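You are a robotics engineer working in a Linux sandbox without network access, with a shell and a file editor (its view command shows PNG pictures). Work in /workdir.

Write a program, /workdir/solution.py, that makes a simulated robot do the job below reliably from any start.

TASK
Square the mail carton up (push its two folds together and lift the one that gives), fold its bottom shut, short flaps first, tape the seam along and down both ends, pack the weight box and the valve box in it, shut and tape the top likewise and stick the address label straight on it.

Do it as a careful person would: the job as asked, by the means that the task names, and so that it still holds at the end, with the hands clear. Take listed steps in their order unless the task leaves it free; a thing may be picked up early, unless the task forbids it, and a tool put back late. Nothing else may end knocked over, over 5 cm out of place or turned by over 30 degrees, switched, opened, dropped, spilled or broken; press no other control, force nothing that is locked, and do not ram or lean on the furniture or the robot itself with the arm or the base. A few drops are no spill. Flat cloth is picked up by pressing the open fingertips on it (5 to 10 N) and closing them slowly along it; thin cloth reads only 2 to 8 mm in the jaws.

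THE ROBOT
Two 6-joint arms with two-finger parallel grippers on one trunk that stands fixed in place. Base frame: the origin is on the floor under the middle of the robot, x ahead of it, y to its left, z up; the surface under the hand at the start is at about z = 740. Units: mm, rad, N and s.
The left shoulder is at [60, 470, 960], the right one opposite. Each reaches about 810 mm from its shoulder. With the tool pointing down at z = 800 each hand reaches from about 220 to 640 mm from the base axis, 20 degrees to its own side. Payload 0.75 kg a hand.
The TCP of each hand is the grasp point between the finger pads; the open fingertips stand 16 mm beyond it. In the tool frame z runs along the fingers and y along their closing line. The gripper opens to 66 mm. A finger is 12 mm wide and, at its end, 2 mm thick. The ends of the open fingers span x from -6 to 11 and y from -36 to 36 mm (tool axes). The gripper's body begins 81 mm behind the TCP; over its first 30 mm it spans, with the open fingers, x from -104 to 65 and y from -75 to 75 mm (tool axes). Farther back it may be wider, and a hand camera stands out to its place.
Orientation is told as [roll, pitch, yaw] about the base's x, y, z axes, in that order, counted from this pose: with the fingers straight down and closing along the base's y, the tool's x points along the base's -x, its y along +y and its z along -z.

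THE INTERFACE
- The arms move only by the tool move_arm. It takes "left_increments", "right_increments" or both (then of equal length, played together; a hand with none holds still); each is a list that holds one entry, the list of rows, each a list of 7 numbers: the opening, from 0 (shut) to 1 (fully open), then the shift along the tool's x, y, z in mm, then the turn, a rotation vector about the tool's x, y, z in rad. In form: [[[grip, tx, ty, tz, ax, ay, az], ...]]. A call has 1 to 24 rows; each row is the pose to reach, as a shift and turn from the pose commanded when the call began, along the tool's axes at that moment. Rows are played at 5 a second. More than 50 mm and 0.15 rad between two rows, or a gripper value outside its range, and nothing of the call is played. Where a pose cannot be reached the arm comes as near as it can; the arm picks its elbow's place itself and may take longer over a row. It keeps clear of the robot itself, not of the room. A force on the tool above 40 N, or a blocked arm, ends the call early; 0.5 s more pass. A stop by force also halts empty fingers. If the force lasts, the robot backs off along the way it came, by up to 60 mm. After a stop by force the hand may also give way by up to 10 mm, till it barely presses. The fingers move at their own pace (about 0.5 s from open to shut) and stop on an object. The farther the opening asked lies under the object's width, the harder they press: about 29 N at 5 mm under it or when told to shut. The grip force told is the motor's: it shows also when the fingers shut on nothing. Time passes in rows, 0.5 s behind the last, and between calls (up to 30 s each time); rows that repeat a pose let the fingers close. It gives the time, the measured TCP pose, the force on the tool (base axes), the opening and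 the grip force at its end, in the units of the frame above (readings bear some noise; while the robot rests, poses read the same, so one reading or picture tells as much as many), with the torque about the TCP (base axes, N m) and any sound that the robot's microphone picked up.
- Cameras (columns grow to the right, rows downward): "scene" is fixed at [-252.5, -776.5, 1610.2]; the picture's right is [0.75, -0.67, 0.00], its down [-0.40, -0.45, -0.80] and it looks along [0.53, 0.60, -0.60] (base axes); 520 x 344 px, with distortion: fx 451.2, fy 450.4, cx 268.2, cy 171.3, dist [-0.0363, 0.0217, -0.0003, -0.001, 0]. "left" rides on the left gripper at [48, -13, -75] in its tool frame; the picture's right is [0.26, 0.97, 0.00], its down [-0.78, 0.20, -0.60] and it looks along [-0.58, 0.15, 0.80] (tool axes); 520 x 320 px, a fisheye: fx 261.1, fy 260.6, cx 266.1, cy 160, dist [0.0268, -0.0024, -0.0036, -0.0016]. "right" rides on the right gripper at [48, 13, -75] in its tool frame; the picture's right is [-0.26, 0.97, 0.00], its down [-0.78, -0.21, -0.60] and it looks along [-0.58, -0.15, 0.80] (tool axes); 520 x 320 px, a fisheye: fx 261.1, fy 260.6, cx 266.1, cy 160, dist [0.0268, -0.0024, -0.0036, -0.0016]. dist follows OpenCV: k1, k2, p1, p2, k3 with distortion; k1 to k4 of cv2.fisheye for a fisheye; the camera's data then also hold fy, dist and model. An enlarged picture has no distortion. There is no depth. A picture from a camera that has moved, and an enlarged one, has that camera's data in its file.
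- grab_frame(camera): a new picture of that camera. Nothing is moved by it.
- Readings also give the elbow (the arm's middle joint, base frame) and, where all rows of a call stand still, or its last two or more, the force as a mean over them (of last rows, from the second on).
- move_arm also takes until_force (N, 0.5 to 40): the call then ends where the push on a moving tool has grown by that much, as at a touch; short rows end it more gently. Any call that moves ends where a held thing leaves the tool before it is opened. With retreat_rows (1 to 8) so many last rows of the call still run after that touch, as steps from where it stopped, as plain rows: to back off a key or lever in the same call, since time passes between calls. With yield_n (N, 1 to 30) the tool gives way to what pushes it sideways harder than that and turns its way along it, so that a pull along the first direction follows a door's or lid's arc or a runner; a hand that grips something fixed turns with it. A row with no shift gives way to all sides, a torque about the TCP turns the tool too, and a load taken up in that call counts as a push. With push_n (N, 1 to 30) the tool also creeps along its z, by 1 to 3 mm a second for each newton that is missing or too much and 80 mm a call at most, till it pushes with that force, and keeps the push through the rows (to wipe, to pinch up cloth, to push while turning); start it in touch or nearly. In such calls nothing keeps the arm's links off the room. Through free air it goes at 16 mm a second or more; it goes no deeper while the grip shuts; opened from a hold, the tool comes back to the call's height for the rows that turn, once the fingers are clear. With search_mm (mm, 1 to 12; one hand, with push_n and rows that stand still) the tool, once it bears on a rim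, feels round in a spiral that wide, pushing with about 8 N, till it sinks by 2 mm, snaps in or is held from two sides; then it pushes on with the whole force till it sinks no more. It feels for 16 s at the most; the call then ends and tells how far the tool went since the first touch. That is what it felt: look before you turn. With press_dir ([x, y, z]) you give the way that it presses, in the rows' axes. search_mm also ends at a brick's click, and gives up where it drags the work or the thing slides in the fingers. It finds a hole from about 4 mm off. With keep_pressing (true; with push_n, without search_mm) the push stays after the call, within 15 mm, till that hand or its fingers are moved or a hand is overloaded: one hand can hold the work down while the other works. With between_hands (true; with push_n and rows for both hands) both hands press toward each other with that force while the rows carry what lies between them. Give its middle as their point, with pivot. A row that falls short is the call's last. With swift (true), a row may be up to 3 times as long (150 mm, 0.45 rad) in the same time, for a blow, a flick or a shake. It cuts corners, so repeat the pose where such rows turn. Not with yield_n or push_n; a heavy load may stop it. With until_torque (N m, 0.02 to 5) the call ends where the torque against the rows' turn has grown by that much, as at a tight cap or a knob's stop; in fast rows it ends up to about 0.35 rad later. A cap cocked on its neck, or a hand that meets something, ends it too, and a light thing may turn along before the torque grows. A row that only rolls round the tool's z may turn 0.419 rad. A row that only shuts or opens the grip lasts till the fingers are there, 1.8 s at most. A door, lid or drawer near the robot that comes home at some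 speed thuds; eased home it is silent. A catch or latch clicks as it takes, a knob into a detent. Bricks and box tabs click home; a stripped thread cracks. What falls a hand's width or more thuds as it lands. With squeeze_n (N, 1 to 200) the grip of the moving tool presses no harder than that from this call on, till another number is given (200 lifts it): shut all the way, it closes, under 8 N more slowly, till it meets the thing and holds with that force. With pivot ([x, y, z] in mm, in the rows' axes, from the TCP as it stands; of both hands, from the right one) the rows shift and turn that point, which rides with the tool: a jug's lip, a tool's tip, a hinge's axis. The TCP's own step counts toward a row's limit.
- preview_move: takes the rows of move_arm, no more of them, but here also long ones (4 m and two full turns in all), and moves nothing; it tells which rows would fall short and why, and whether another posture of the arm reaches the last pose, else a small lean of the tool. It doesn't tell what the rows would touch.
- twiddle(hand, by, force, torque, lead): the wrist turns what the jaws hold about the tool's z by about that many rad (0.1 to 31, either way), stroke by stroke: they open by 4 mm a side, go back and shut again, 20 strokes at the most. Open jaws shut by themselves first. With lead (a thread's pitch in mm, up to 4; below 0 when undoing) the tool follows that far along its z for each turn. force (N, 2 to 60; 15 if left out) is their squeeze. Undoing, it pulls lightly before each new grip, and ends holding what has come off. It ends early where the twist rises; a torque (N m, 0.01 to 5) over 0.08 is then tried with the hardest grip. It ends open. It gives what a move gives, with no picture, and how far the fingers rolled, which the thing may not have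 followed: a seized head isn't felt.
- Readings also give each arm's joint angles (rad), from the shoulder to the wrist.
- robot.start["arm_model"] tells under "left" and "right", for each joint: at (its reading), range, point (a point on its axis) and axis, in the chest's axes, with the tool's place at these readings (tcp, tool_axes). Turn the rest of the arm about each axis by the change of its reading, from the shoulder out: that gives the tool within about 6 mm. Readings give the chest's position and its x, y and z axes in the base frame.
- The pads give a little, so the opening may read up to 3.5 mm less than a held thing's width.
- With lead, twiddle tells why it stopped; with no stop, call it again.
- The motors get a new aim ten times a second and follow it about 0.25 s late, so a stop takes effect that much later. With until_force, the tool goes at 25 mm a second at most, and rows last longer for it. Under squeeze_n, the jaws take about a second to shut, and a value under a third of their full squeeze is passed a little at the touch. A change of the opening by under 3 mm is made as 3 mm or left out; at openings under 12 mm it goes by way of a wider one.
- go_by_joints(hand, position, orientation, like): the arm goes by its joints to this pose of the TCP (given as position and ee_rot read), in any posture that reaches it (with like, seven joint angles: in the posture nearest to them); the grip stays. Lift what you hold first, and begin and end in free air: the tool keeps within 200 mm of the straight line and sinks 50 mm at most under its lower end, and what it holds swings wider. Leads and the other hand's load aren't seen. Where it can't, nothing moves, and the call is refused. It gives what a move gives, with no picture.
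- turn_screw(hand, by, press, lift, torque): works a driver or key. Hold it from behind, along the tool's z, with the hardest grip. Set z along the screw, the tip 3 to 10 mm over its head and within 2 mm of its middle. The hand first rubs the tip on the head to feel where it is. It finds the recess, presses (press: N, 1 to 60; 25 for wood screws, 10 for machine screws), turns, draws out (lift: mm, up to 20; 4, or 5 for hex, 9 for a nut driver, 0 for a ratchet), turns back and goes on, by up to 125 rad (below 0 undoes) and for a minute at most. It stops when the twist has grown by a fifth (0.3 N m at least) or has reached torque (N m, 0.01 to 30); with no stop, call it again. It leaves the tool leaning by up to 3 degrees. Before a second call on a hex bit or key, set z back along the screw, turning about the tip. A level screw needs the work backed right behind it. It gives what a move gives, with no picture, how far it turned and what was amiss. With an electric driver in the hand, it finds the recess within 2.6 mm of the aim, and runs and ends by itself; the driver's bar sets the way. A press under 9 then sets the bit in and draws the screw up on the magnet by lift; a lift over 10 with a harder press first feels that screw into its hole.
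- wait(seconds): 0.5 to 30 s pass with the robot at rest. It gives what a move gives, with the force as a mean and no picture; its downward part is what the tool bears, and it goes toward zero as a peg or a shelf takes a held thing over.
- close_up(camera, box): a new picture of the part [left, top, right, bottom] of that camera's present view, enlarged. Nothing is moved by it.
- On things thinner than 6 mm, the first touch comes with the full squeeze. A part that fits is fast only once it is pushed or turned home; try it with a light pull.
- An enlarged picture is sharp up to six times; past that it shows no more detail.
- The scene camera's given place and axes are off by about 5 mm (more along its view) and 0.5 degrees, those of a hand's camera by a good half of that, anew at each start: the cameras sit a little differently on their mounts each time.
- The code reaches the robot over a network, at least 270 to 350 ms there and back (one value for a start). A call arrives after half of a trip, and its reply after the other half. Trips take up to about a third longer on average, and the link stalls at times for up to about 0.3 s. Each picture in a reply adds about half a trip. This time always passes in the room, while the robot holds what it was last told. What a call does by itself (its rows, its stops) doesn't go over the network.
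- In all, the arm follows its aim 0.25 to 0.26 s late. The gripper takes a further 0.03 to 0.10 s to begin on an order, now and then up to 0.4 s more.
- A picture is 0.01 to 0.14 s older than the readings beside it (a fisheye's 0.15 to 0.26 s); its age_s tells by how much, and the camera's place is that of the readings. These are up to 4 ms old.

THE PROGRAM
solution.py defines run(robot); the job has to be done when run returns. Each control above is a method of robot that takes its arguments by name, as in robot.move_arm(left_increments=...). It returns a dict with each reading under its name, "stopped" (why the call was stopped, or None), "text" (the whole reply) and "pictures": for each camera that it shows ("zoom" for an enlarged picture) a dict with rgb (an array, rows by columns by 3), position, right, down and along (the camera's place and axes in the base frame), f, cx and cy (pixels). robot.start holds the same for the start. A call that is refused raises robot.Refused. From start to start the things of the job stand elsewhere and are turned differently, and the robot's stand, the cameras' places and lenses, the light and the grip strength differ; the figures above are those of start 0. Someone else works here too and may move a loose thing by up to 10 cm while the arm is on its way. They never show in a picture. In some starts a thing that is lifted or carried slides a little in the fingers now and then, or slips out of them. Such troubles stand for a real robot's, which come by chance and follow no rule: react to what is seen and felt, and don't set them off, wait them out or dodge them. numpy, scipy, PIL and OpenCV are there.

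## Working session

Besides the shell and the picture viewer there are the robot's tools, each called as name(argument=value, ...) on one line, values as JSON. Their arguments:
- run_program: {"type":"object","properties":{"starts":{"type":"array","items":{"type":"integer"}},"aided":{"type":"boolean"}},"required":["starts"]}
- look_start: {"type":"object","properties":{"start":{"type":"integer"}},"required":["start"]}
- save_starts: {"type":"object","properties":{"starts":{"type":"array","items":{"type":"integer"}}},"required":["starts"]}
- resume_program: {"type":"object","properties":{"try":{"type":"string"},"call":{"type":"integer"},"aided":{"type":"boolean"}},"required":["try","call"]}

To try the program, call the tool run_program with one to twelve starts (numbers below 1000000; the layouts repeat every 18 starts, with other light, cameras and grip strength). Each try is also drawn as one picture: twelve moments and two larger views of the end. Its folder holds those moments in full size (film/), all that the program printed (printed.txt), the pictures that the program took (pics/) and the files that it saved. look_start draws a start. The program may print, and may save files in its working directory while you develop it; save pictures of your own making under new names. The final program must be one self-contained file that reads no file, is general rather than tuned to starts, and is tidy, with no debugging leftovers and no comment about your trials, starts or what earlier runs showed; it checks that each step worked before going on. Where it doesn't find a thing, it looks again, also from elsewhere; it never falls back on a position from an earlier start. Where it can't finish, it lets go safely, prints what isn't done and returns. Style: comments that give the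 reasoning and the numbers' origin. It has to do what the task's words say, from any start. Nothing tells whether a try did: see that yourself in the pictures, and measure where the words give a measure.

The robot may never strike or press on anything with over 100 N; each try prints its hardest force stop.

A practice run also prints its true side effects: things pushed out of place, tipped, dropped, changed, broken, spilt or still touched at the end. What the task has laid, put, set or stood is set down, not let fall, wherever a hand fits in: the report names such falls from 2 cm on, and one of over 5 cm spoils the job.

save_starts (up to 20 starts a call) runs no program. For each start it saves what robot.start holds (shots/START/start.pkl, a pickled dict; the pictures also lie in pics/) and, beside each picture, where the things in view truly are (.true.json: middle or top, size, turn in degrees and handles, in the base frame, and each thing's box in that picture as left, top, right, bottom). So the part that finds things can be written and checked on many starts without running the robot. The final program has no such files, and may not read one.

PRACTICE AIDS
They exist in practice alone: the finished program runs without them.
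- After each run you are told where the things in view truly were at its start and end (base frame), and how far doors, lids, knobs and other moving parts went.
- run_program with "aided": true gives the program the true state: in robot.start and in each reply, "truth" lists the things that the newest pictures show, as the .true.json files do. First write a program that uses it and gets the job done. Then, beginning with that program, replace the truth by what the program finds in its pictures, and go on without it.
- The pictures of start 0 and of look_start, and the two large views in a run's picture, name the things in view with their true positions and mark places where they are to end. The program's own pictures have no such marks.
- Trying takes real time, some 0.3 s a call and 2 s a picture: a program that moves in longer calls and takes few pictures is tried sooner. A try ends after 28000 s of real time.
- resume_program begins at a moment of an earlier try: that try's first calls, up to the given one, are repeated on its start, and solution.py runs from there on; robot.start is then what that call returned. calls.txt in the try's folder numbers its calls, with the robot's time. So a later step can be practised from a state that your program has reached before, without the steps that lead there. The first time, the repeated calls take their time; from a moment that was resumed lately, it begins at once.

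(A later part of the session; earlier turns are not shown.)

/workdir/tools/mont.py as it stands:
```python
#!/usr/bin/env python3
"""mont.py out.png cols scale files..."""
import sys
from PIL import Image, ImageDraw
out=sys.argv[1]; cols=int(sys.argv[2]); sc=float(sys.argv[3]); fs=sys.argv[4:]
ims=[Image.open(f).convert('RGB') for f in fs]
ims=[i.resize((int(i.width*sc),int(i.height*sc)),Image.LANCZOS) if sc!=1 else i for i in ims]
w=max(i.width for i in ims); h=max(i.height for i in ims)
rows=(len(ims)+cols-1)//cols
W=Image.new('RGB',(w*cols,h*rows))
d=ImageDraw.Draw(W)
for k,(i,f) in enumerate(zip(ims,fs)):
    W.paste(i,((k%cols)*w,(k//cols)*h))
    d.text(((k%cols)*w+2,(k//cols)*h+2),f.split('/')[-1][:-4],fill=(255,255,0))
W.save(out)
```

View /workdir/pics/m.png

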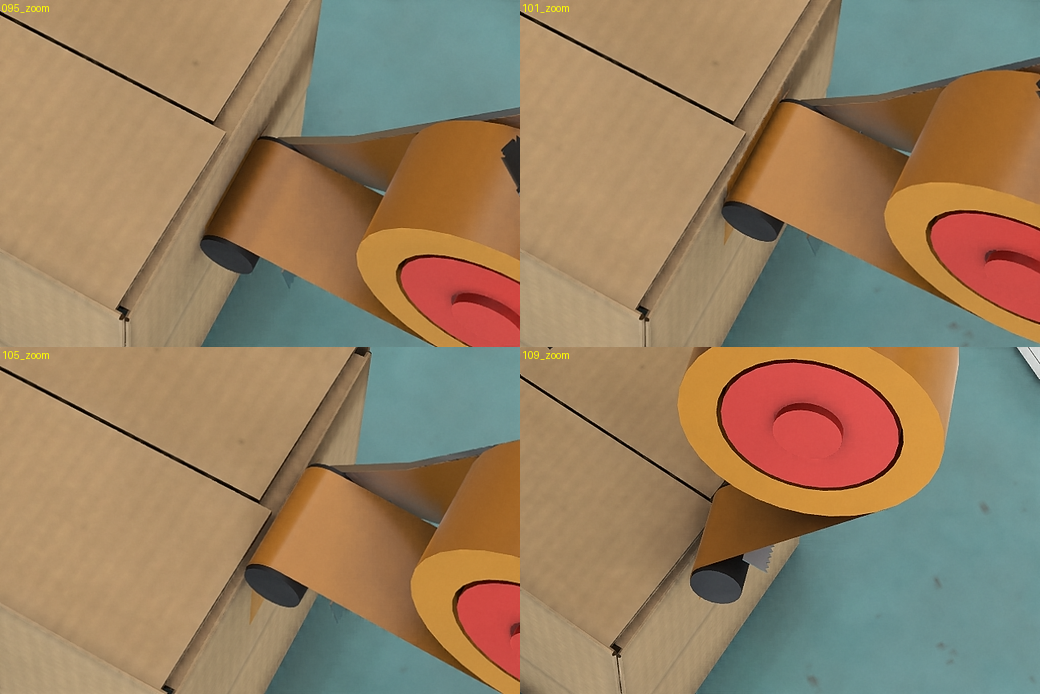

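```bash
cd /workdir && ls runs | tail -20
```

```text
034_start3
035_start1
036_start3
037_start3
038_start3
039_start3
040_start3
041_start3
042_start3
043_start3
044_start3
045_start3
046_start3
047_start3
048_start3
049_start3
050_start3
051_start3
052_start3
053_start3
```

```bash
cd /workdir && cat lib1.py
```

```text
import json
import numpy as np
from scipy.spatial.transform import Rotation as Rot
R0 = np.diag([-1.0, 1.0, -1.0])
def rpy2R(e): return Rot.from_euler('xyz', e).as_matrix() @ R0
def R2rpy(R): return Rot.from_matrix(R @ R0).as_euler('xyz')
def rv(v): return Rot.from_rotvec(v).as_matrix()
def unrv(R): return Rot.from_matrix(R).as_rotvec()
def A(*v): return np.array(v, float)
def unit(v): v=np.asarray(v,float); return v/np.linalg.norm(v)
def frame(z, y):
    z=unit(z); y=np.asarray(y,float); y=unit(y-z*(y@z)); return np.column_stack([np.cross(y,z),y,z])
def Rx(a): c,s=np.cos(a),np.sin(a); return np.array([[1,0,0],[0,c,-s],[0,s,c]])
def Ry(a): c,s=np.cos(a),np.sin(a); return np.array([[c,0,s],[0,1,0],[-s,0,c]])
def Rz(a): c,s=np.cos(a),np.sin(a); return np.array([[c,-s,0],[s,c,0],[0,0,1]])
D=np.degrees; RAD=np.radians
np.set_printoptions(precision=1, suppress=True, linewidth=200)
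def log(*a):
    with open('log.txt','a') as f: print(*a,file=f)
SH={'left':A(60,470,960),'right':A(60,-470,960)}
LO=A(-3.054,-1.815,0.035,-3.054,-1.8326,-3.054); HI=A(3.054,1.2217,3.1067,3.054,2.199,3.054)
L1=np.hypot(60,300); A1=np.arctan2(60,300)
TOOL=np.array([[0,0,1.],[0,1,0],[-1,0,0]])
def q6(h,q):
    q=np.delete(np.asarray(q,float),2)
    return q*(A(-1,1,1,-1,1,-1) if h=='left' else 1)
def fk(h,q):
    Ra=Rz(q[0])@Ry(q[1]); e=SH[h]+Ra@A(60,0,300); Rb=Ra@Ry(q[2]-np.pi/2); w=e+Rb@A(300,0,0)
    Rc=Rb@Rx(q[3])@Ry(q[4])@Rx(q[5]); return w+Rc@A(200,0,0),Rc@TOOL,e,w
def ik(h,p,R,near=None):
    w=np.asarray(p)-R[:,2]*200-SH[h]; r=np.hypot(w[0],w[1]); d=np.hypot(r,w[2])
    if d>L1+300-0.01 or d<40: return None
    q1=np.arctan2(w[1],w[0]); a=np.arctan2(r,w[2])
    q2=a-np.arccos((L1**2+d*d-300**2)/(2*L1*d))-A1
    q3=np.pi-np.arccos((L1**2+300**2-d*d)/(2*L1*300))+A1
    M=(Rz(q1)@Ry(q2+q3-np.pi/2)).T@R@TOOL.T
    sols=[]
    for sg in (1,-1):
        q5=sg*np.arccos(np.clip(M[0,0],-1,1)); q4=np.arctan2(sg*M[1,0],-sg*M[2,0]); q6_=np.arctan2(sg*M[0,1],sg*M[0,2])
        sols.append(A(q1,q2,q3,q4,q5,q6_))
    if near is None: return sols
    if M[0,0]>np.cos(.06):
        N=Rx(-near[3])@M; q5=np.arctan2(-N[2,0],N[0,0]); N=Ry(-q5)@N
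        return A(q1,q2,q3,near[3],q5,np.arctan2(N[2,1],N[1,1]))
    return min(sols,key=lambda q:np.abs(q-near)[3:].sum())
def margin(q): return -9 if q is None else float(np.minimum(q-LO,HI-q).min())
def proj(c,P):
    d=np.atleast_2d(np.asarray(P,float))-c['position']; x=d@c['right']; y=d@c['down']; z=d@c['along']
    if c.get('model')=='fisheye':
        r=np.hypot(x,y)+1e-9; t=np.arctan2(r,z); k=c['dist']; td=t*(1+k[0]*t**2+k[1]*t**4+k[2]*t**6+k[3]*t**8); a,b=x/r*td,y/r*td
    else:
        a,b=x/z,y/z
        if c.get('model')=='radial':
            k=c['dist']; r2=a*a+b*b; m=1+k[0]*r2+k[1]*r2**2+k[4]*r2**3
            a,b=a*m+2*k[2]*a*b+k[3]*(r2+2*a*a), b*m+k[2]*(r2+2*b*b)+2*k[3]*a*b
    return np.column_stack([c['cx']+c['f']*a,c['cy']+c.get('fy',c['f'])*b])
def rays(c,uv):
    uv=np.atleast_2d(np.asarray(uv,float)); a=(uv[:,0]-c['cx'])/c['f']; b=(uv[:,1]-c['cy'])/c.get('fy',c['f'])
    if c.get('model')=='fisheye':
        td=np.hypot(a,b)+1e-12; t=td.copy(); k=c['dist']
        for _ in range(8): t=td/(1+k[0]*t**2+k[1]*t**4+k[2]*t**6+k[3]*t**8)
        d=np.column_stack([np.sin(t)*a/td,np.sin(t)*b/td,np.cos(t)])
    else:
        x,y=a.copy(),b.copy()
        if c.get('model')=='radial':
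            k=c['dist']
            for _ in range(6):
                r2=x*x+y*y; m=1+k[0]*r2+k[1]*r2**2+k[4]*r2**3
                x,y=(a-2*k[2]*x*y-k[3]*(r2+2*x*x))/m,(b-k[2]*(r2+2*y*y)-2*k[3]*x*y)/m
        d=np.column_stack([x,y,np.ones_like(x)])
    d=d@np.array([c['right'],c['down'],c['along']]); return d/np.linalg.norm(d,axis=1,keepdims=True)
def onplane(c,uv,z):
    d=rays(c,uv); p=np.asarray(c['position']); return p+d*((z-p[2])/d[:,2])[:,None]
HANDS=('left','right')
KP=A(140,225,225,100,135,30)
def axes(h,q):
    Ra=Rz(q[0]); Rb=Ra@Ry(q[1]+q[2]-np.pi/2); Rc=Rb@Rx(q[3]); p,R,e,w=fk(h,q)
    return p,R,e,w,np.array([[0,0,1],Ra[:,1],Ra[:,1],Rb[:,0],Rc[:,1],R[:,2]]),np.array([SH[h],SH[h],e,w,w,w])
def give(h,q,f):
    p,R,e,w,ax,at=axes(h,q); return np.einsum('ij,ij->i',ax,np.cross(p+16*R[:,2]-at,f))/1e3/KP
def lag(h,q,play):
    p,R,e,w,ax,at=axes(h,q); up=A(0,0,9.81e-3); c=w+90*R[:,2]-15*R[:,0]
    g2=ax[1]@np.cross(.8*(c-at[1])+.6*(w-at[1])+.9*(e-at[1]),up); g3=ax[2]@np.cross(.8*(c-e)+.6*(w-e),up)
    return -(play*A(3.4,8+1.4*abs(g2),8,4.3,4,4.8)+A(0,2.45*g2,1.15*g3,0,0,0))/1e3
class Arm:
    def __init__(s,h):
        s.h=h; s.off=np.zeros(6); s.base=np.zeros(3); s.crot=np.zeros(3); s.cpos=np.zeros(3)
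        s.play=np.zeros(6); s.bias=np.zeros(6); s.f=np.zeros(3); s.grip=1.0
    def fk(s,q): p,R=fk(s.h,q+s.off)[:2]; return p+s.base,R
    def ik(s,p,R,near=None):
        q=ik(s.h,np.asarray(p)-s.base,R,(s.q if near is None else near)+s.off); return None if q is None else q-s.off
    def read(s,r):
        s.rp=np.array(r[s.h+'_position']),rpy2R(r[s.h+'_ee_rot']); qj=q6(s.h,r[s.h+'_joint angles'])
        q=ik(s.h,*s.rp,qj); s.qm=q if q is not None and np.abs(q-qj).max()<.02 else qj
        s.p,s.R=s.fk(s.qm); s.F=np.array(r[s.h+'_wrist_force']); s.gap=r[s.h+'_finger_gap']
    def sync(s): s.q=s.qm.copy(); s.sent=s.rp; s.play[:]=0; s.f=np.zeros(3)
    @property
    def aim(s): return s.fk(s.q)
class Bot:
    def __init__(s,robot,cal=None):
        s.r=robot; s.arm={h:Arm(h) for h in HANDS}; s.L,s.Rt=s.arm['left'],s.arm['right']; s.truth={}; s.sc=None
        for h,a in s.arm.items():
            if cal: x=np.array(cal[h]); a.off,a.base,a.crot,a.cpos=x[:6],x[9:12],x[12:15],x[15:18]
        s.take(robot.start)
        for a in s.arm.values(): a.sync(); a.sent=(a.rp[0]+A(0,0,5.5),R0)
        if 'STATE' in globals():
            for h,a in s.arm.items():
                for k,v in STATE[h].items(): setattr(a,k,(np.array(v[0]),np.array(v[1])) if k=='sent' else np.array(v) if k!='grip' else v)
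            s.truth={**STATE['truth'],**s.truth}; s.mem=STATE.get('mem',{})
        else: s.mem={}
    def take(s,r):
        if 'left_position' in r:
            s.last=r
            for a in s.arm.values(): a.read(r)
        if 'truth' in r: s.new={t['name']:t for t in r['truth']}; s.truth.update(s.new)
        t=[l for l in r.get('text','').split('\n') if 'sound' in l.lower() or 'hear' in l.lower()]
        if t: log('SOUND',t)
        return r
    def mark(s,name):
        d={h:{'q':a.q.tolist(),'sent':[a.sent[0].tolist(),a.sent[1].tolist()],'play':a.play.tolist(),'bias':a.bias.tolist(),'f':a.f.tolist(),'grip':a.grip} for h,a in s.arm.items()}
        with open('marks.txt','a') as f: f.write(json.dumps({'name':name,'clock':s.last['clock'],'truth':s.truth,'mem':s.mem,**d})+'\n')
    def send(s,J,**kw):
        """J: hand -> list of (q,grip,f), equal length"""
        N=len(next(iter(J.values()))); rows={h:[] for h in J}; prev={h:(s.arm[h].q+give(h,s.arm[h].q,s.arm[h].f),s.arm[h].play,s.arm[h].sent) for h in J}
        for k in range(N):
            nxt={}; n=1
            for h in J:
                a=s.arm[h]; q,g,f=J[h][k]; q=q+give(h,q,f); q0,pl,(p0,Ra)=prev[h]; pl=np.clip(pl+(q-q0)/.002,-1,1)
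                p,R=fk(h,q-lag(h,q,pl)-a.bias)[:2]; nxt[h]=(q,pl,(p,R))
                n=max(n,int(np.linalg.norm(p-p0)/49)+1,int(np.linalg.norm(unrv(Ra.T@R))/.147)+1)
            for h in J:
                p0,Ra=prev[h][2]; q,pl,(p,R)=nxt[h]
                for i in range(1,n+1): rows[h].append((p0+(p-p0)*i/n,Ra@rv(unrv(Ra.T@R)*i/n),J[h][k][1],J[h][k][0],pl,J[h][k][2]))
            prev=nxt
        N=len(next(iter(rows.values())))
        for i in range(0,N,24):
            args={}
            for h in J:
                p0,Ra=s.arm[h].sent
                args[h+'_increments']=[[[float(g),*map(float,Ra.T@(p-p0)),*map(float,unrv(Ra.T@R))] for p,R,g,*_ in rows[h][i:i+24]]]
            r=s.take(s.r.move_arm(**args,**kw))
            for h in J:
                a=s.arm[h]; p,R,a.grip,a.q,a.play,a.f=rows[h][i:i+24][-1]; a.sent=(p,R); a.play=a.play.copy()
            for h in J:
                a=s.arm[h]
                if not r['stopped']: open('data.jsonl','a').write(json.dumps([h,ik(h,*a.sent,a.qm).tolist(),a.qm.tolist(),r[h+'_wrist_force'],r[h+'_wrist_torque'],a.play.tolist()])+'\n')
            if r['stopped']:
                log('STOPPED',r['clock'],r['stopped'][:160])
                for h in J: s.arm[h].sync()
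                return False
        return True
    def path(s,left=None,right=None,step=30,astep=0.12,hold=0,**kw):
        W={h:w for h,w in (('left',left),('right',right)) if w is not None}
        cur={h:(*s.arm[h].aim,s.arm[h].grip,s.arm[h].f) for h in W}; J={h:[] for h in W}; q={h:s.arm[h].q for h in W}
        for k in range(len(next(iter(W.values())))):
            n=1; nxt={}
            for h in W:
                nxt[h]=tuple(c if w is None else w for c,w in zip(cur[h],(*W[h][k],np.zeros(3))))
                n=max(n,int(np.ceil(np.linalg.norm(nxt[h][0]-cur[h][0])/step)),int(np.ceil(np.linalg.norm(unrv(cur[h][1].T@nxt[h][1]))/astep)),int(np.ceil(np.linalg.norm(nxt[h][3]-cur[h][3])/4)))
            for h in W:
                p0,Ra,g0,f0=cur[h]; p,R,g,f=nxt[h]; w=unrv(Ra.T@R)
                for i in range(1,n+1):
                    pp,RR=p0+(p-p0)*i/n,Ra@rv(w*i/n); q2=s.arm[h].ik(pp,RR,q[h])
                    if margin(q2)<0.02 or np.abs(q2-q[h]).max()>1.0:
                        log('UNREACHABLE',h,pp,D(R2rpy(RR)),None if q2 is None else D(q2),D(q[h])); raise RuntimeError('unreachable')
                    q[h]=q2; J[h].append((q2,g,f0+(f-f0)*i/n))
            cur=nxt
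        for h in W: J[h]+=[J[h][-1]]*hold
        return s.send(J,**kw)
    def go(s,h,p=None,R=None,g=None,f=A(0,0,0),**kw): return s.path(**{h:[(p,R,g,f)]},**kw)
    def jgo(s,left=None,right=None,branch=None,**kw):
        W={h:w for h,w in (('left',left),('right',right)) if w is not None}; Q={}
        for h,(p,R,g) in W.items():
            a=s.arm[h]; sols=ik(h,p-a.base,R)
            if sols is None: log('UNREACHABLE j',h,p); raise RuntimeError('unreachable')
            Q[h]=(min(sols,key=lambda q:abs(q[3])+.3*abs(q[5])+9*(margin(q-a.off)<.1)) if branch is None else sols[branch])-a.off
            if margin(Q[h])<0.02: log('UNREACHABLE j',h,D(Q[h])); raise RuntimeError('unreachable')
        n=int(max(np.abs((Q[h]-s.arm[h].q)/A(.07,.07,.07,.12,.12,.14)).max() for h in W))+1
        return s.send({h:[(s.arm[h].q+(Q[h]-s.arm[h].q)*k/n,s.arm[h].grip if W[h][2] is None else W[h][2],np.zeros(3)) for k in range(1,n+1)] for h in W},**kw)
    def settle(s,*hs,tol=1.5,n=4):
        hs=hs or HANDS
        for it in range(n):
            J={}
            for h in hs:
                a=s.arm[h]; p,R=a.aim
                if np.linalg.norm(a.p-p)<tol and np.linalg.norm(unrv(a.R.T@R))<tol*.012: continue
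                e=a.q-a.qm; m=np.abs(e)>.0012*tol
                same=np.sign(e)*a.play>.5
                a.bias[m]=np.clip(a.bias-np.where(same,.9,.4)*e,-.025,.025)[m]; a.play[m]=np.sign(e[m]); J[h]=[(a.q,a.grip,a.f)]
            if not J: break
            s.send(J)
        return it
    def show(s,tag='',hs=HANDS):
        log(tag,*[f"{h[0]} p{s.arm[h].p} e{s.arm[h].p-s.arm[h].aim[0]} F{s.arm[h].F} g{s.arm[h].gap}" for h in hs])
    def look(s,cam='scene'):
        c=s.take(s.r.grab_frame(camera=cam))['pictures'][cam]
        if cam=='scene': s.sc=c; return c
        return s.fix(cam,c)
    def fix(s,h,c):
        a=s.arm[h]; p0,Ra=a.rp; Dm=a.R@rv(a.crot)@Ra.T; d=dict(c); d['position']=a.p+a.R@(Ra.T@(np.array(c['position'])-p0)+a.cpos)
        for k in ('right','down','along'): d[k]=Dm@np.array(c[k])
        return d
    def zoom(s,P,w=120,cam='scene'):
        if cam=='scene': c=s.sc or s.r.start.get('pictures',{}).get('scene') or s.look(); s.sc=c; H=344
        else: c=s.look(cam); H=320
        u,v=proj(c,P)[0]; h=w*H/520; u=min(max(u,w/2),520-w/2); v=min(max(v,h/2),H-h/2)
        return s.take(s.r.close_up(camera=cam,box=[int(u-w/2),int(v-h/2),int(u+w/2),int(v+h/2)]))
    def ct(s):
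        n=s.new; o=[]
        if 'mail carton' in n: t=n['mail carton']; o.append(f"C{[int(x) for x in t['centre']]} y{t['yaw']:.0f} t{t['tilt']}")
        for k in sorted(n):
            if 'now' in n[k]: o.append(''.join(w[0] for w in k.split()[2:]).replace('f','F')[:2]+f":{n[k]['now']:.0f}")
        return ' '.join(o)
def gunR(trav,lean):
    t=A(np.cos(trav),np.sin(trav),0); up=A(0,0,1)
    x=-(up*np.cos(lean)+t*np.sin(lean)); z=np.cross(up,t); y=np.cross(z,x); return np.column_stack([x,y,z])
CAL3={'left': [-0.0201, 0.0024, -0.001, 0.0762, 0.003, 0.0426, 0.0, 0.0, 0.0, -1.2142, -3.8651, -1.3333, 0.0008, 0.0007, 0.0005, -3.9856, -0.7288, 0.5124], 'right': [-0.0057, -0.0, -0.0024, 0.0216, 0.0284, 0.0017, 0.0, 0.0, 0.0, 5.6124, -1.0861, 1.0973, -0.0025, -0.0036, -0.0005, -4.1459, 1.1326, 1.7627]}
def kpose(b):
    """carton frame from the truth (X to top, Y left, Z back wall)"""
    P=[];Q=[]
    for k,t in b.new.items():
        w=k.split()
        if k=='mail carton': P.append(A(0,0,-86.75)); Q.append(t['centre'])
        elif w[:2]==['mail','carton'] and w[2]!='inside':
            p={'left':A(0,121.75,0),'right':A(0,-121.75,0),'front':A(0,0,-86.75),'back':A(0,0,86.75)}[w[2]]
            if w[3]=='wall': P.append(p); Q.append(t['centre'])
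            else: P.append(p+A((47 if p[1] else 51)*(1 if w[3]=='top' else -1),0,0)); Q.append(t['pivot'])
    P,Q=A(*P),A(*Q); R=Rot.align_vectors(Q-Q.mean(0),P-P.mean(0))[0].as_matrix()
    return Q.mean(0)-R@P.mean(0),R
```

```bash
cd /workdir && cat steps.py && echo ------- && cat exp.py && echo ------ && cat tools/mk.py tools/dry.py tools/last.sh
```

```text
TIP=A(0,0,16); SIDE={'left':1,'right':-1}; UP=A(0,0,1)
def cat(*L): return {h:sum((l[h] for l in L),[]) for h in L[0]}
class Stop(Exception): pass
def need(ok):
    if not ok: raise Stop()
def dry(b): return type(b.r).__name__=='Rob'
def st(b,tag):
    K,RK=kpose(b); y=RK[:,1]; log(tag,b.last['clock'],'K',K,'yaw %.1f'%D(np.arctan2(-y[0],y[1])),'X',RK[:,0].round(2).tolist(),b.ct().split(' t',1)[-1][2:])
def stand(b):
    if dry(b): return A(*b.mem['K'][:3]),Rz(b.mem['K'][3])
    b.look(); K,RK=kpose(b); y=RK[:,1]; return K,Rz(np.arctan2(-y[0],y[1]))
def sideon(s,lean): return Rx(-s*lean)@rpy2R([0,0,-s*np.pi/2])
def radial(b,h,P,lean):
    d=P-SH[h]-b.arm[h].base; return Rz(np.arctan2(d[1],d[0]))@Ry(-lean)@R0
def square(b,shift=110):
    c=b.truth['mail carton']; S=Rz(RAD(c['yaw']+90)); C=A(*c['centre'][:2],740); PT={'left':A(-6,0,16),'right':A(2,-33,16)}
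    def left(Y,Z,lean=.3): R=S@sideon(1,lean); return (C+S@A(0,Y,Z)-R@PT['left'],R,.6)
    def right(Y,Z,lean=.3): R=S@Rx(lean)@R0; return (C+S@A(0,Y,Z)-R@PT['right'],R,1)
    def at(h): a=b.arm[h]; return S.T@(a.p+a.R@PT[h]-C)
    def sq(tag): log(tag,at('left'),at('right'),'d%.1f'%np.linalg.norm(at('left')-at('right')),b.Rt.F,b.ct()[:27],[t['now'] for k,t in b.new.items() if k.endswith('left wall')])
    need(b.path(left=[left(130,150)],right=[right(-300,150)]))
    need(b.path(left=[left(130,15)],right=[right(-300,18)],step=20)); b.settle()
    need(b.path(left=[left(126,2)],right=[right(-295,13)],step=5)); b.settle('right',tol=1); sq('low')
    def notch(al,Yl,o,press): a=RAD(al); return right(Yl-237.5-(168-press)*np.cos(a)+o,max(13,6+(168-press)*np.sin(a)))
    def pose(al):
        k=np.clip((al-20)/70,0,1); yl=116-shift*k; ll=.3+.55*k; o=np.interp(al,(8,30,60,90),(14.5,10,5,2))
        return {'left':[left(yl-o,max(2,12*np.sin(ll)-.5),ll)],'right':[notch(al,yl,o,np.interp(al,(20,40,90),(0,6,10)))]}
    need(b.path(**pose(0),step=4)); sq('squeeze')
    need(b.path(**cat(*map(pose,(8,16,23,30,40,50,60,70,80,90))),step=7)); sq(90)
    Yl=116-shift
    need(b.path(right=[notch(95,Yl,2,14)],step=3)); sq('press')
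    need(b.path(left=[left(Yl+40,14,.85),left(Yl+50,100,.7),left(250,250,.3)],step=20)); sq('left off')
    need(b.path(right=[notch(al,Yl,0,np.interp(al,(105,134),(12,4))) for al in (100,106,113,120,127,134)],step=10)); sq('over')
    for i in range(2): b.take(b.r.wait(seconds=18))
    need(b.path(right=[notch(al,Yl,0,2) for al in range(130,79,-10)]+[notch(75,Yl,-10,-40)],step=10)); sq('free')
    b.mem['K']=[*(C+S@A(0,Yl-116,88.5)).tolist(),unrv(S)[2]]
def hands(K,RK,d,u=A(0,0,1),at=A(0,0,20),g=.9,F=0):
    o={}
    for h,s in SIDE.items():
        z=A(0,-s,0); x=-u; R=RK@np.column_stack([x,np.cross(z,x),z])
        o[h]=[(K+RK@(at+A(0,s*(123.5+d),0))-R@TIP,R,g,RK@z*F)]
    return o
def standup(b,P,yaw):
    K,RK=stand(b); K2=A(*P,876); R2=Rz(yaw)@Ry(np.pi/2); b.mem['K']=[*K2.tolist(),yaw]
    w=hands(K+A(0,0,120),RK,20); need(b.jgo(**{h:w[h][0][:3] for h in w}))
    need(b.path(**hands(K,RK,12),step=20)); b.settle()
    need(b.path(**cat(hands(K,RK,0),hands(K,RK,0,F=8)),step=5))
    need(b.path(**hands(K+A(0,0,30),RK,0,F=8),step=10))
    need(b.path(**cat(*[hands(K+(K2-K)*t+A(0,0,30+25*np.sin(np.pi*t)),Rz(unrv(RK)[2]*(1-t)+yaw*t)@Ry(np.pi/2*t),0,F=8) for t in np.linspace(0,1,17)[1:]]))); b.look(); st(b,'turned'); b.show()
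    need(b.path(**hands(K2,R2,0,F=8),step=8))
    need(b.path(**hands(K2,R2,25),step=8)); st(b,'released')
def back(b,d,hs=HANDS): need(b.path(**{h:[(b.arm[h].aim[0]-d*b.arm[h].aim[1][:,2],None,None)] for h in hs}))
def short(b,K,S,s,phi,r,lean,g=.6,off=0,up=0,F=0):
    phi=RAD(phi); t=3.5+off; P=K+S@A(0,s*(120-r*np.sin(phi)+t*np.cos(phi)),47+r*np.cos(phi)+t*np.sin(phi)+up)
    R=S@sideon(s,lean)
    return (P-R@TIP,R,g,S@A(0,-s*F*np.cos(phi),-F*np.sin(phi)))
def long(b,K,S,s,phi,r,Y,off=0,up=0,dx=0,lean=.8,F=0,g=1):
    phi=RAD(phi); t=3.5+off; f=S@A(-s*F*np.cos(phi),0,-F*np.sin(phi))
    u=85-r*np.sin(phi)+t*np.cos(phi); z=51+r*np.cos(phi)+t*np.sin(phi)+up
    if s>0: P=K+S@A(u+35-dx,Y,z+4*np.sin(phi)); R=S@sideon(1,lean); return (P-R@TIP,R,1,f)
    R=S@Rx(lean)@Ry(-.7)@R0; return (K+S@A(-u-4*np.cos(phi),Y,z+4*np.sin(phi))-R@TIP,R,g,f)
def shut(b,over=127,hold=60):
    K,S=stand(b); sf=lambda *a,**k:short(b,K,S,*a,**k); lf=lambda *a,**k:long(b,K,S,*a,**k)
    def both(*rows,**k): return {h:[sf(s,p,r,l+(dl if s>0 else 0),F=F,**k) for p,r,l,dl,F in rows] for h,s in SIDE.items()}
    back(b,50); w=both((0,55,.8,0,0),off=70,up=30); need(b.jgo(**{h:w[h][0][:3] for h in w})); need(b.path(**both((0,55,.8,0,0),off=20))); b.settle()
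    need(b.path(**both((0,55,.8,0,2),(20,55,.8,0,3),(45,55,.7,.05,4),(70,55,.6,.05,4),(90,52,.5,.05,4),(110,50,.42,.05,4),(130,52,.33,0,4),(147,55,.25,0,4)),step=8)); st(b,'short'); b.show()
    b.take(b.r.wait(seconds=12))
    need(b.path(**both((130,52,.33,0,0),(110,50,.42,.05,0),(80,52,.5,.1,0)),step=10)); need(b.path(**both((80,52,.5,.2,0),up=120))); st(b,'free'); b.mark('shorts')
    K,S=stand(b)
    need(b.jgo(left=lf(1,0,62,25,15,50)[:3],right=lf(-1,0,62,20,20,60,lean=0)[:3]))
    need(b.path(left=[lf(1,0,62,25,15)],right=[lf(-1,0,62,20,12,lean=0)])); b.settle()
    for ps in ((0,10,20),(30,45),(60,75,90)):
        k=lambda p:np.clip((p-30)/60,0,1)
        need(b.path(left=[lf(1,p,62,25+10*k(p),F=5) for p in ps],right=[lf(-1,p,62,20-60*k(p),F=5,lean=0,g=1-k(p)) for p in ps],step=7)); st(b,ps[-1]); b.show()
    b.zoom(K+A(0,0,50),200); K,S=stand(b)
    need(b.path(left=[lf(1,90,62,35,F=5),lf(1,90,62,35,dx=58,F=5),lf(1,90,62,35,dx=58,F=16)],step=8)); st(b,'straddle'); b.show()
    need(b.path(right=[lf(-1,90,62,-80,up=80,lean=0,g=0)])); st(b,'right off'); b.show(); b.zoom(K+A(0,0,50),200)
def grip(t): return frame(A(np.sin(t),0,-np.cos(t)),A(0,-1,0))
GP0=A(-42,-17.6,2); GP=A(-52.8,-17.9,-9.8); TILT=.87; RT=grip(TILT); RO=A(141,-50.5,0)
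def getgun(b):
    t=b.truth['red tape gun']; Rg=Rz(RAD(t['yaw'])); G=A(*t['centre']); b.mem['gun']=[*G.tolist(),RAD(t['yaw'])]
    at=lambda z,g,t=0:(G+Rg@(GP0+A(0,0,z)),Rg@grip(t),g)
    need(b.path(right=[(A(330,-400,1060),None,.9)])); need(b.jgo(right=at(130,.9)))
    need(b.path(right=[at(30,.9)],step=20)); b.settle('right'); need(b.path(right=[at(0,.9)],step=6)); b.show('at gun',['right'])
    need(b.path(right=[at(0,0)],hold=5)); log('gun gap',b.Rt.gap)
    need(b.path(right=[at(25,0),at(60,0,.25),at(100,0,.5),at(160,0,.7)],step=8,astep=.06)); b.look(); log('lifted',gunerr(b),b.Rt.gap,b.last['right_wrist_torque'])
def gun(K,S,Y,Z,L,f=(0,0),X=0,w=3):
    Rg=gunR(np.pi/2+unrv(S)[2],L); return (K+S@A(X,Y,Z)+Rg@(GP-RO),Rg@RT,0,S@A(0,f[0],f[1]+w))
def gunerr(b):
    t=b.new.get('red tape gun')
    if not t: return 'gun unseen'
    a=b.Rt; Rg=a.R@RT.T; G=a.p-Rg@GP
    return 'gun c%s h%s'%(Rg.T@(A(*t['centre'])-G),Rg.T@(A(*t['handles'][0])-G))
-------
def run(robot):
    b=Bot(robot,CAL3); K,S=(A(382,-173,876),Rz(RAD(34))) if dry(b) else stand(b)
    g=lambda *a,**k:gun(K,S,*a,**k); L=-.6
    def look(tag,Y,Z,w=130,z=1):
        if z: b.zoom(K+S@A(0,Y,Z),w)
        K2=kpose(b)[0]; log(tag,'K',S.T@(K2-K),'ro',S.T@(b.Rt.p-b.Rt.R@RT.T@(GP-RO)-K),gunerr(b),b.Rt.gap)
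    try:
        need(b.path(right=[g(-155,10,L)])); b.settle('right')
        need(b.path(right=[g(-135.5,10,L),g(-135.5,10,L,(10,0))],step=5)); look('touch',-130,30,90)
        for Z in (20,30,40,50): need(b.path(right=[g(-135.5,Z,L,(10,0))],step=4)); look('up',-130,30,90,Z==50)
        for a in (.3,.8,1.3): need(b.path(right=[g(-123.5-12*np.cos(a),56+12*np.sin(a),L,(8*np.cos(a),-6*np.sin(a)))],step=4)); look('corner',-110,40,90,a>1)
        need(b.path(right=[g(-105,66.5,L,(0,-8)),g(-40,66.5,0,(0,-8))],step=8)); look('top',-120,20,110); b.mark('top')
    except Stop: log('stop')
------
#!/usr/bin/env python3
"""mk.py [try markname] : build solution.py = lib0 + exp (+ state of a mark); prints call number"""
import sys,json,glob
hdr=''
if len(sys.argv)>2:
    d=glob.glob(f'/workdir/runs/{sys.argv[1]}*')[0]
    m=[json.loads(l) for l in open(d+'/marks.txt')]; m=[x for x in m if x['name']==sys.argv[2]][-1]
    hdr='STATE=%r\n'%m
    calls=[l.split() for l in open(d+'/calls.txt') if l[0].isdigit()]
    c=min((c for c in calls if c[3] not in('close_up','grab_frame')),key=lambda c:abs(float(c[1])-m['clock'])); print(d.split('/')[-1],'call',c)
open('/workdir/solution.py','w').write(open('/workdir/lib1.py').read()+open('/workdir/steps.py').read()+hdr+open('/workdir/exp.py').read())
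#!/usr/bin/env python3
"""dry.py [start] : run solution.py against an ideal kinematic robot (no physics) to catch errors"""
import sys,os,pickle,json,runpy,shutil,numpy as np
s=int(sys.argv[1]) if len(sys.argv)>1 else 3
shutil.rmtree('/tmp/dry',ignore_errors=True); os.makedirs('/tmp/dry'); os.chdir('/tmp/dry')
G=runpy.run_path('/workdir/solution.py'); sys.path.insert(0,'/workdir'); import lib1 as L; sys.path.insert(0,'/workdir/tools'); import hand as HD
st=pickle.load(open(f'/workdir/shots/{s}/start.pkl','rb'))
tr={}
for c in ('left','right','scene'): tr.update({t['name']:t for t in json.load(open(f'/workdir/shots/{s}/pics/000_{c}.true.json'))['things']})
if s==3: tr['red tape gun']={'name':'red tape gun','centre':[364,-556,769],'yaw':10,'tilt':0}
class Rob:
    class Refused(Exception): pass
    def __init__(s):
        s.P={h:(np.array(st[h+'_position']),L.rpy2R(st[h+'_ee_rot'])) for h in L.HANDS}; s.q={h:L.q6(h,st[h+'_joint angles']) for h in L.HANDS}; s.t=0; s.n=0; s.g={'left':1,'right':1}; s.tr=list(tr.values())
        if 'STATE' in G:
            S=G['STATE']; s.tr=list(S['truth'].values())
            for h in L.HANDS: s.P[h]=tuple(map(np.array,S[h]['sent'])); s.q[h]=L.ik(h,*s.P[h],np.array(S[h]['q']))
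        s.start=s.rep(); s.start['pictures']=st['pictures']
    def rep(s):
        r={'clock':round(s.t,1),'stopped':None,'text':'','truth':s.tr,'pictures':{**st['pictures'],'zoom':st['pictures']['scene']}}; s.n+=1
        for h in L.HANDS:
            r[h+'_position']=s.P[h][0].tolist(); r[h+'_ee_rot']=L.R2rpy(s.P[h][1]).tolist(); r[h+'_wrist_force']=r[h+'_wrist_torque']=[0,0,0]; r[h+'_finger_gap']=20; r[h+'_grasp_force']=0
            r[h+'_joint angles']=np.insert(s.q[h]*(L.A(-1,1,1,-1,1,-1) if h=='left' else 1),2,0).tolist()
        return r
    def move_arm(s,**k):
        P0=dict(s.P); N=max(len(k[h+'_increments'][0]) for h in L.HANDS if h+'_increments' in k); assert 0<N<=24; worst=(1e9,)
        for i in range(N):
            for h in L.HANDS:
                if h+'_increments' in k:
                    w=k[h+'_increments'][0][i]; p,R=P0[h]; s.g[h]=w[0]
                    s.P[h]=(p+R@np.array(w[1:4]),R@L.rv(w[4:])); q=L.ik(h,*s.P[h],s.q[h])
                    if L.margin(q)<0: print('DRY: sent pose out of range',h,s.t)
                    else: s.q[h]=q
            if np.linalg.norm(s.P['left'][0]-s.P['right'][0])<330:
                T={h:(lambda x:(x[0]+np.array(L.CAL3[h][9:12]),x[1],s.g[h]))(L.fk(h,s.q[h]+np.array(L.CAL3[h][:6]))) for h in L.HANDS}
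                worst=min(worst,HD.gap(T['left'],T['right']))
        if worst[0]<20:
            import traceback; print('DRY: hands near',worst,[f.lineno for f in traceback.extract_stack() if f.filename.endswith('solution.py')][:2])
        s.t+=N*.2+.9; return s.rep()
    def grab_frame(s,**k): return s.rep()
    def close_up(s,**k): return s.rep()
    def wait(s,**k): return s.rep()
r=Rob()
try: G['run'](r); print('dry ok: %d calls %.0f s'%(r.n,r.t))
except Exception:
    import traceback; print(''.join(traceback.format_exc().splitlines(True)[-7:])[-900:]); os.system('tail -3 log.txt | cut -c1-250')
if os.path.exists('log.txt'): os.system('grep -a UNREACH log.txt | head -3| cut -c1-250')
#!/bin/bash
# last.sh [cols scale glob] : log + montage of newest run
d=$(ls -d /workdir/runs/*/ | sort -V | tail -1); echo $d; cat $d/log.txt 2>/dev/null | cut -c1-220; 
rm -f /workdir/pics/m.png; [ -n "$1" ] && /workdir/tools/mont.py /workdir/pics/m.png $1 $2 $(ls $d/pics/${3:-*zoom}.png | grep -v '/000_'); date
```

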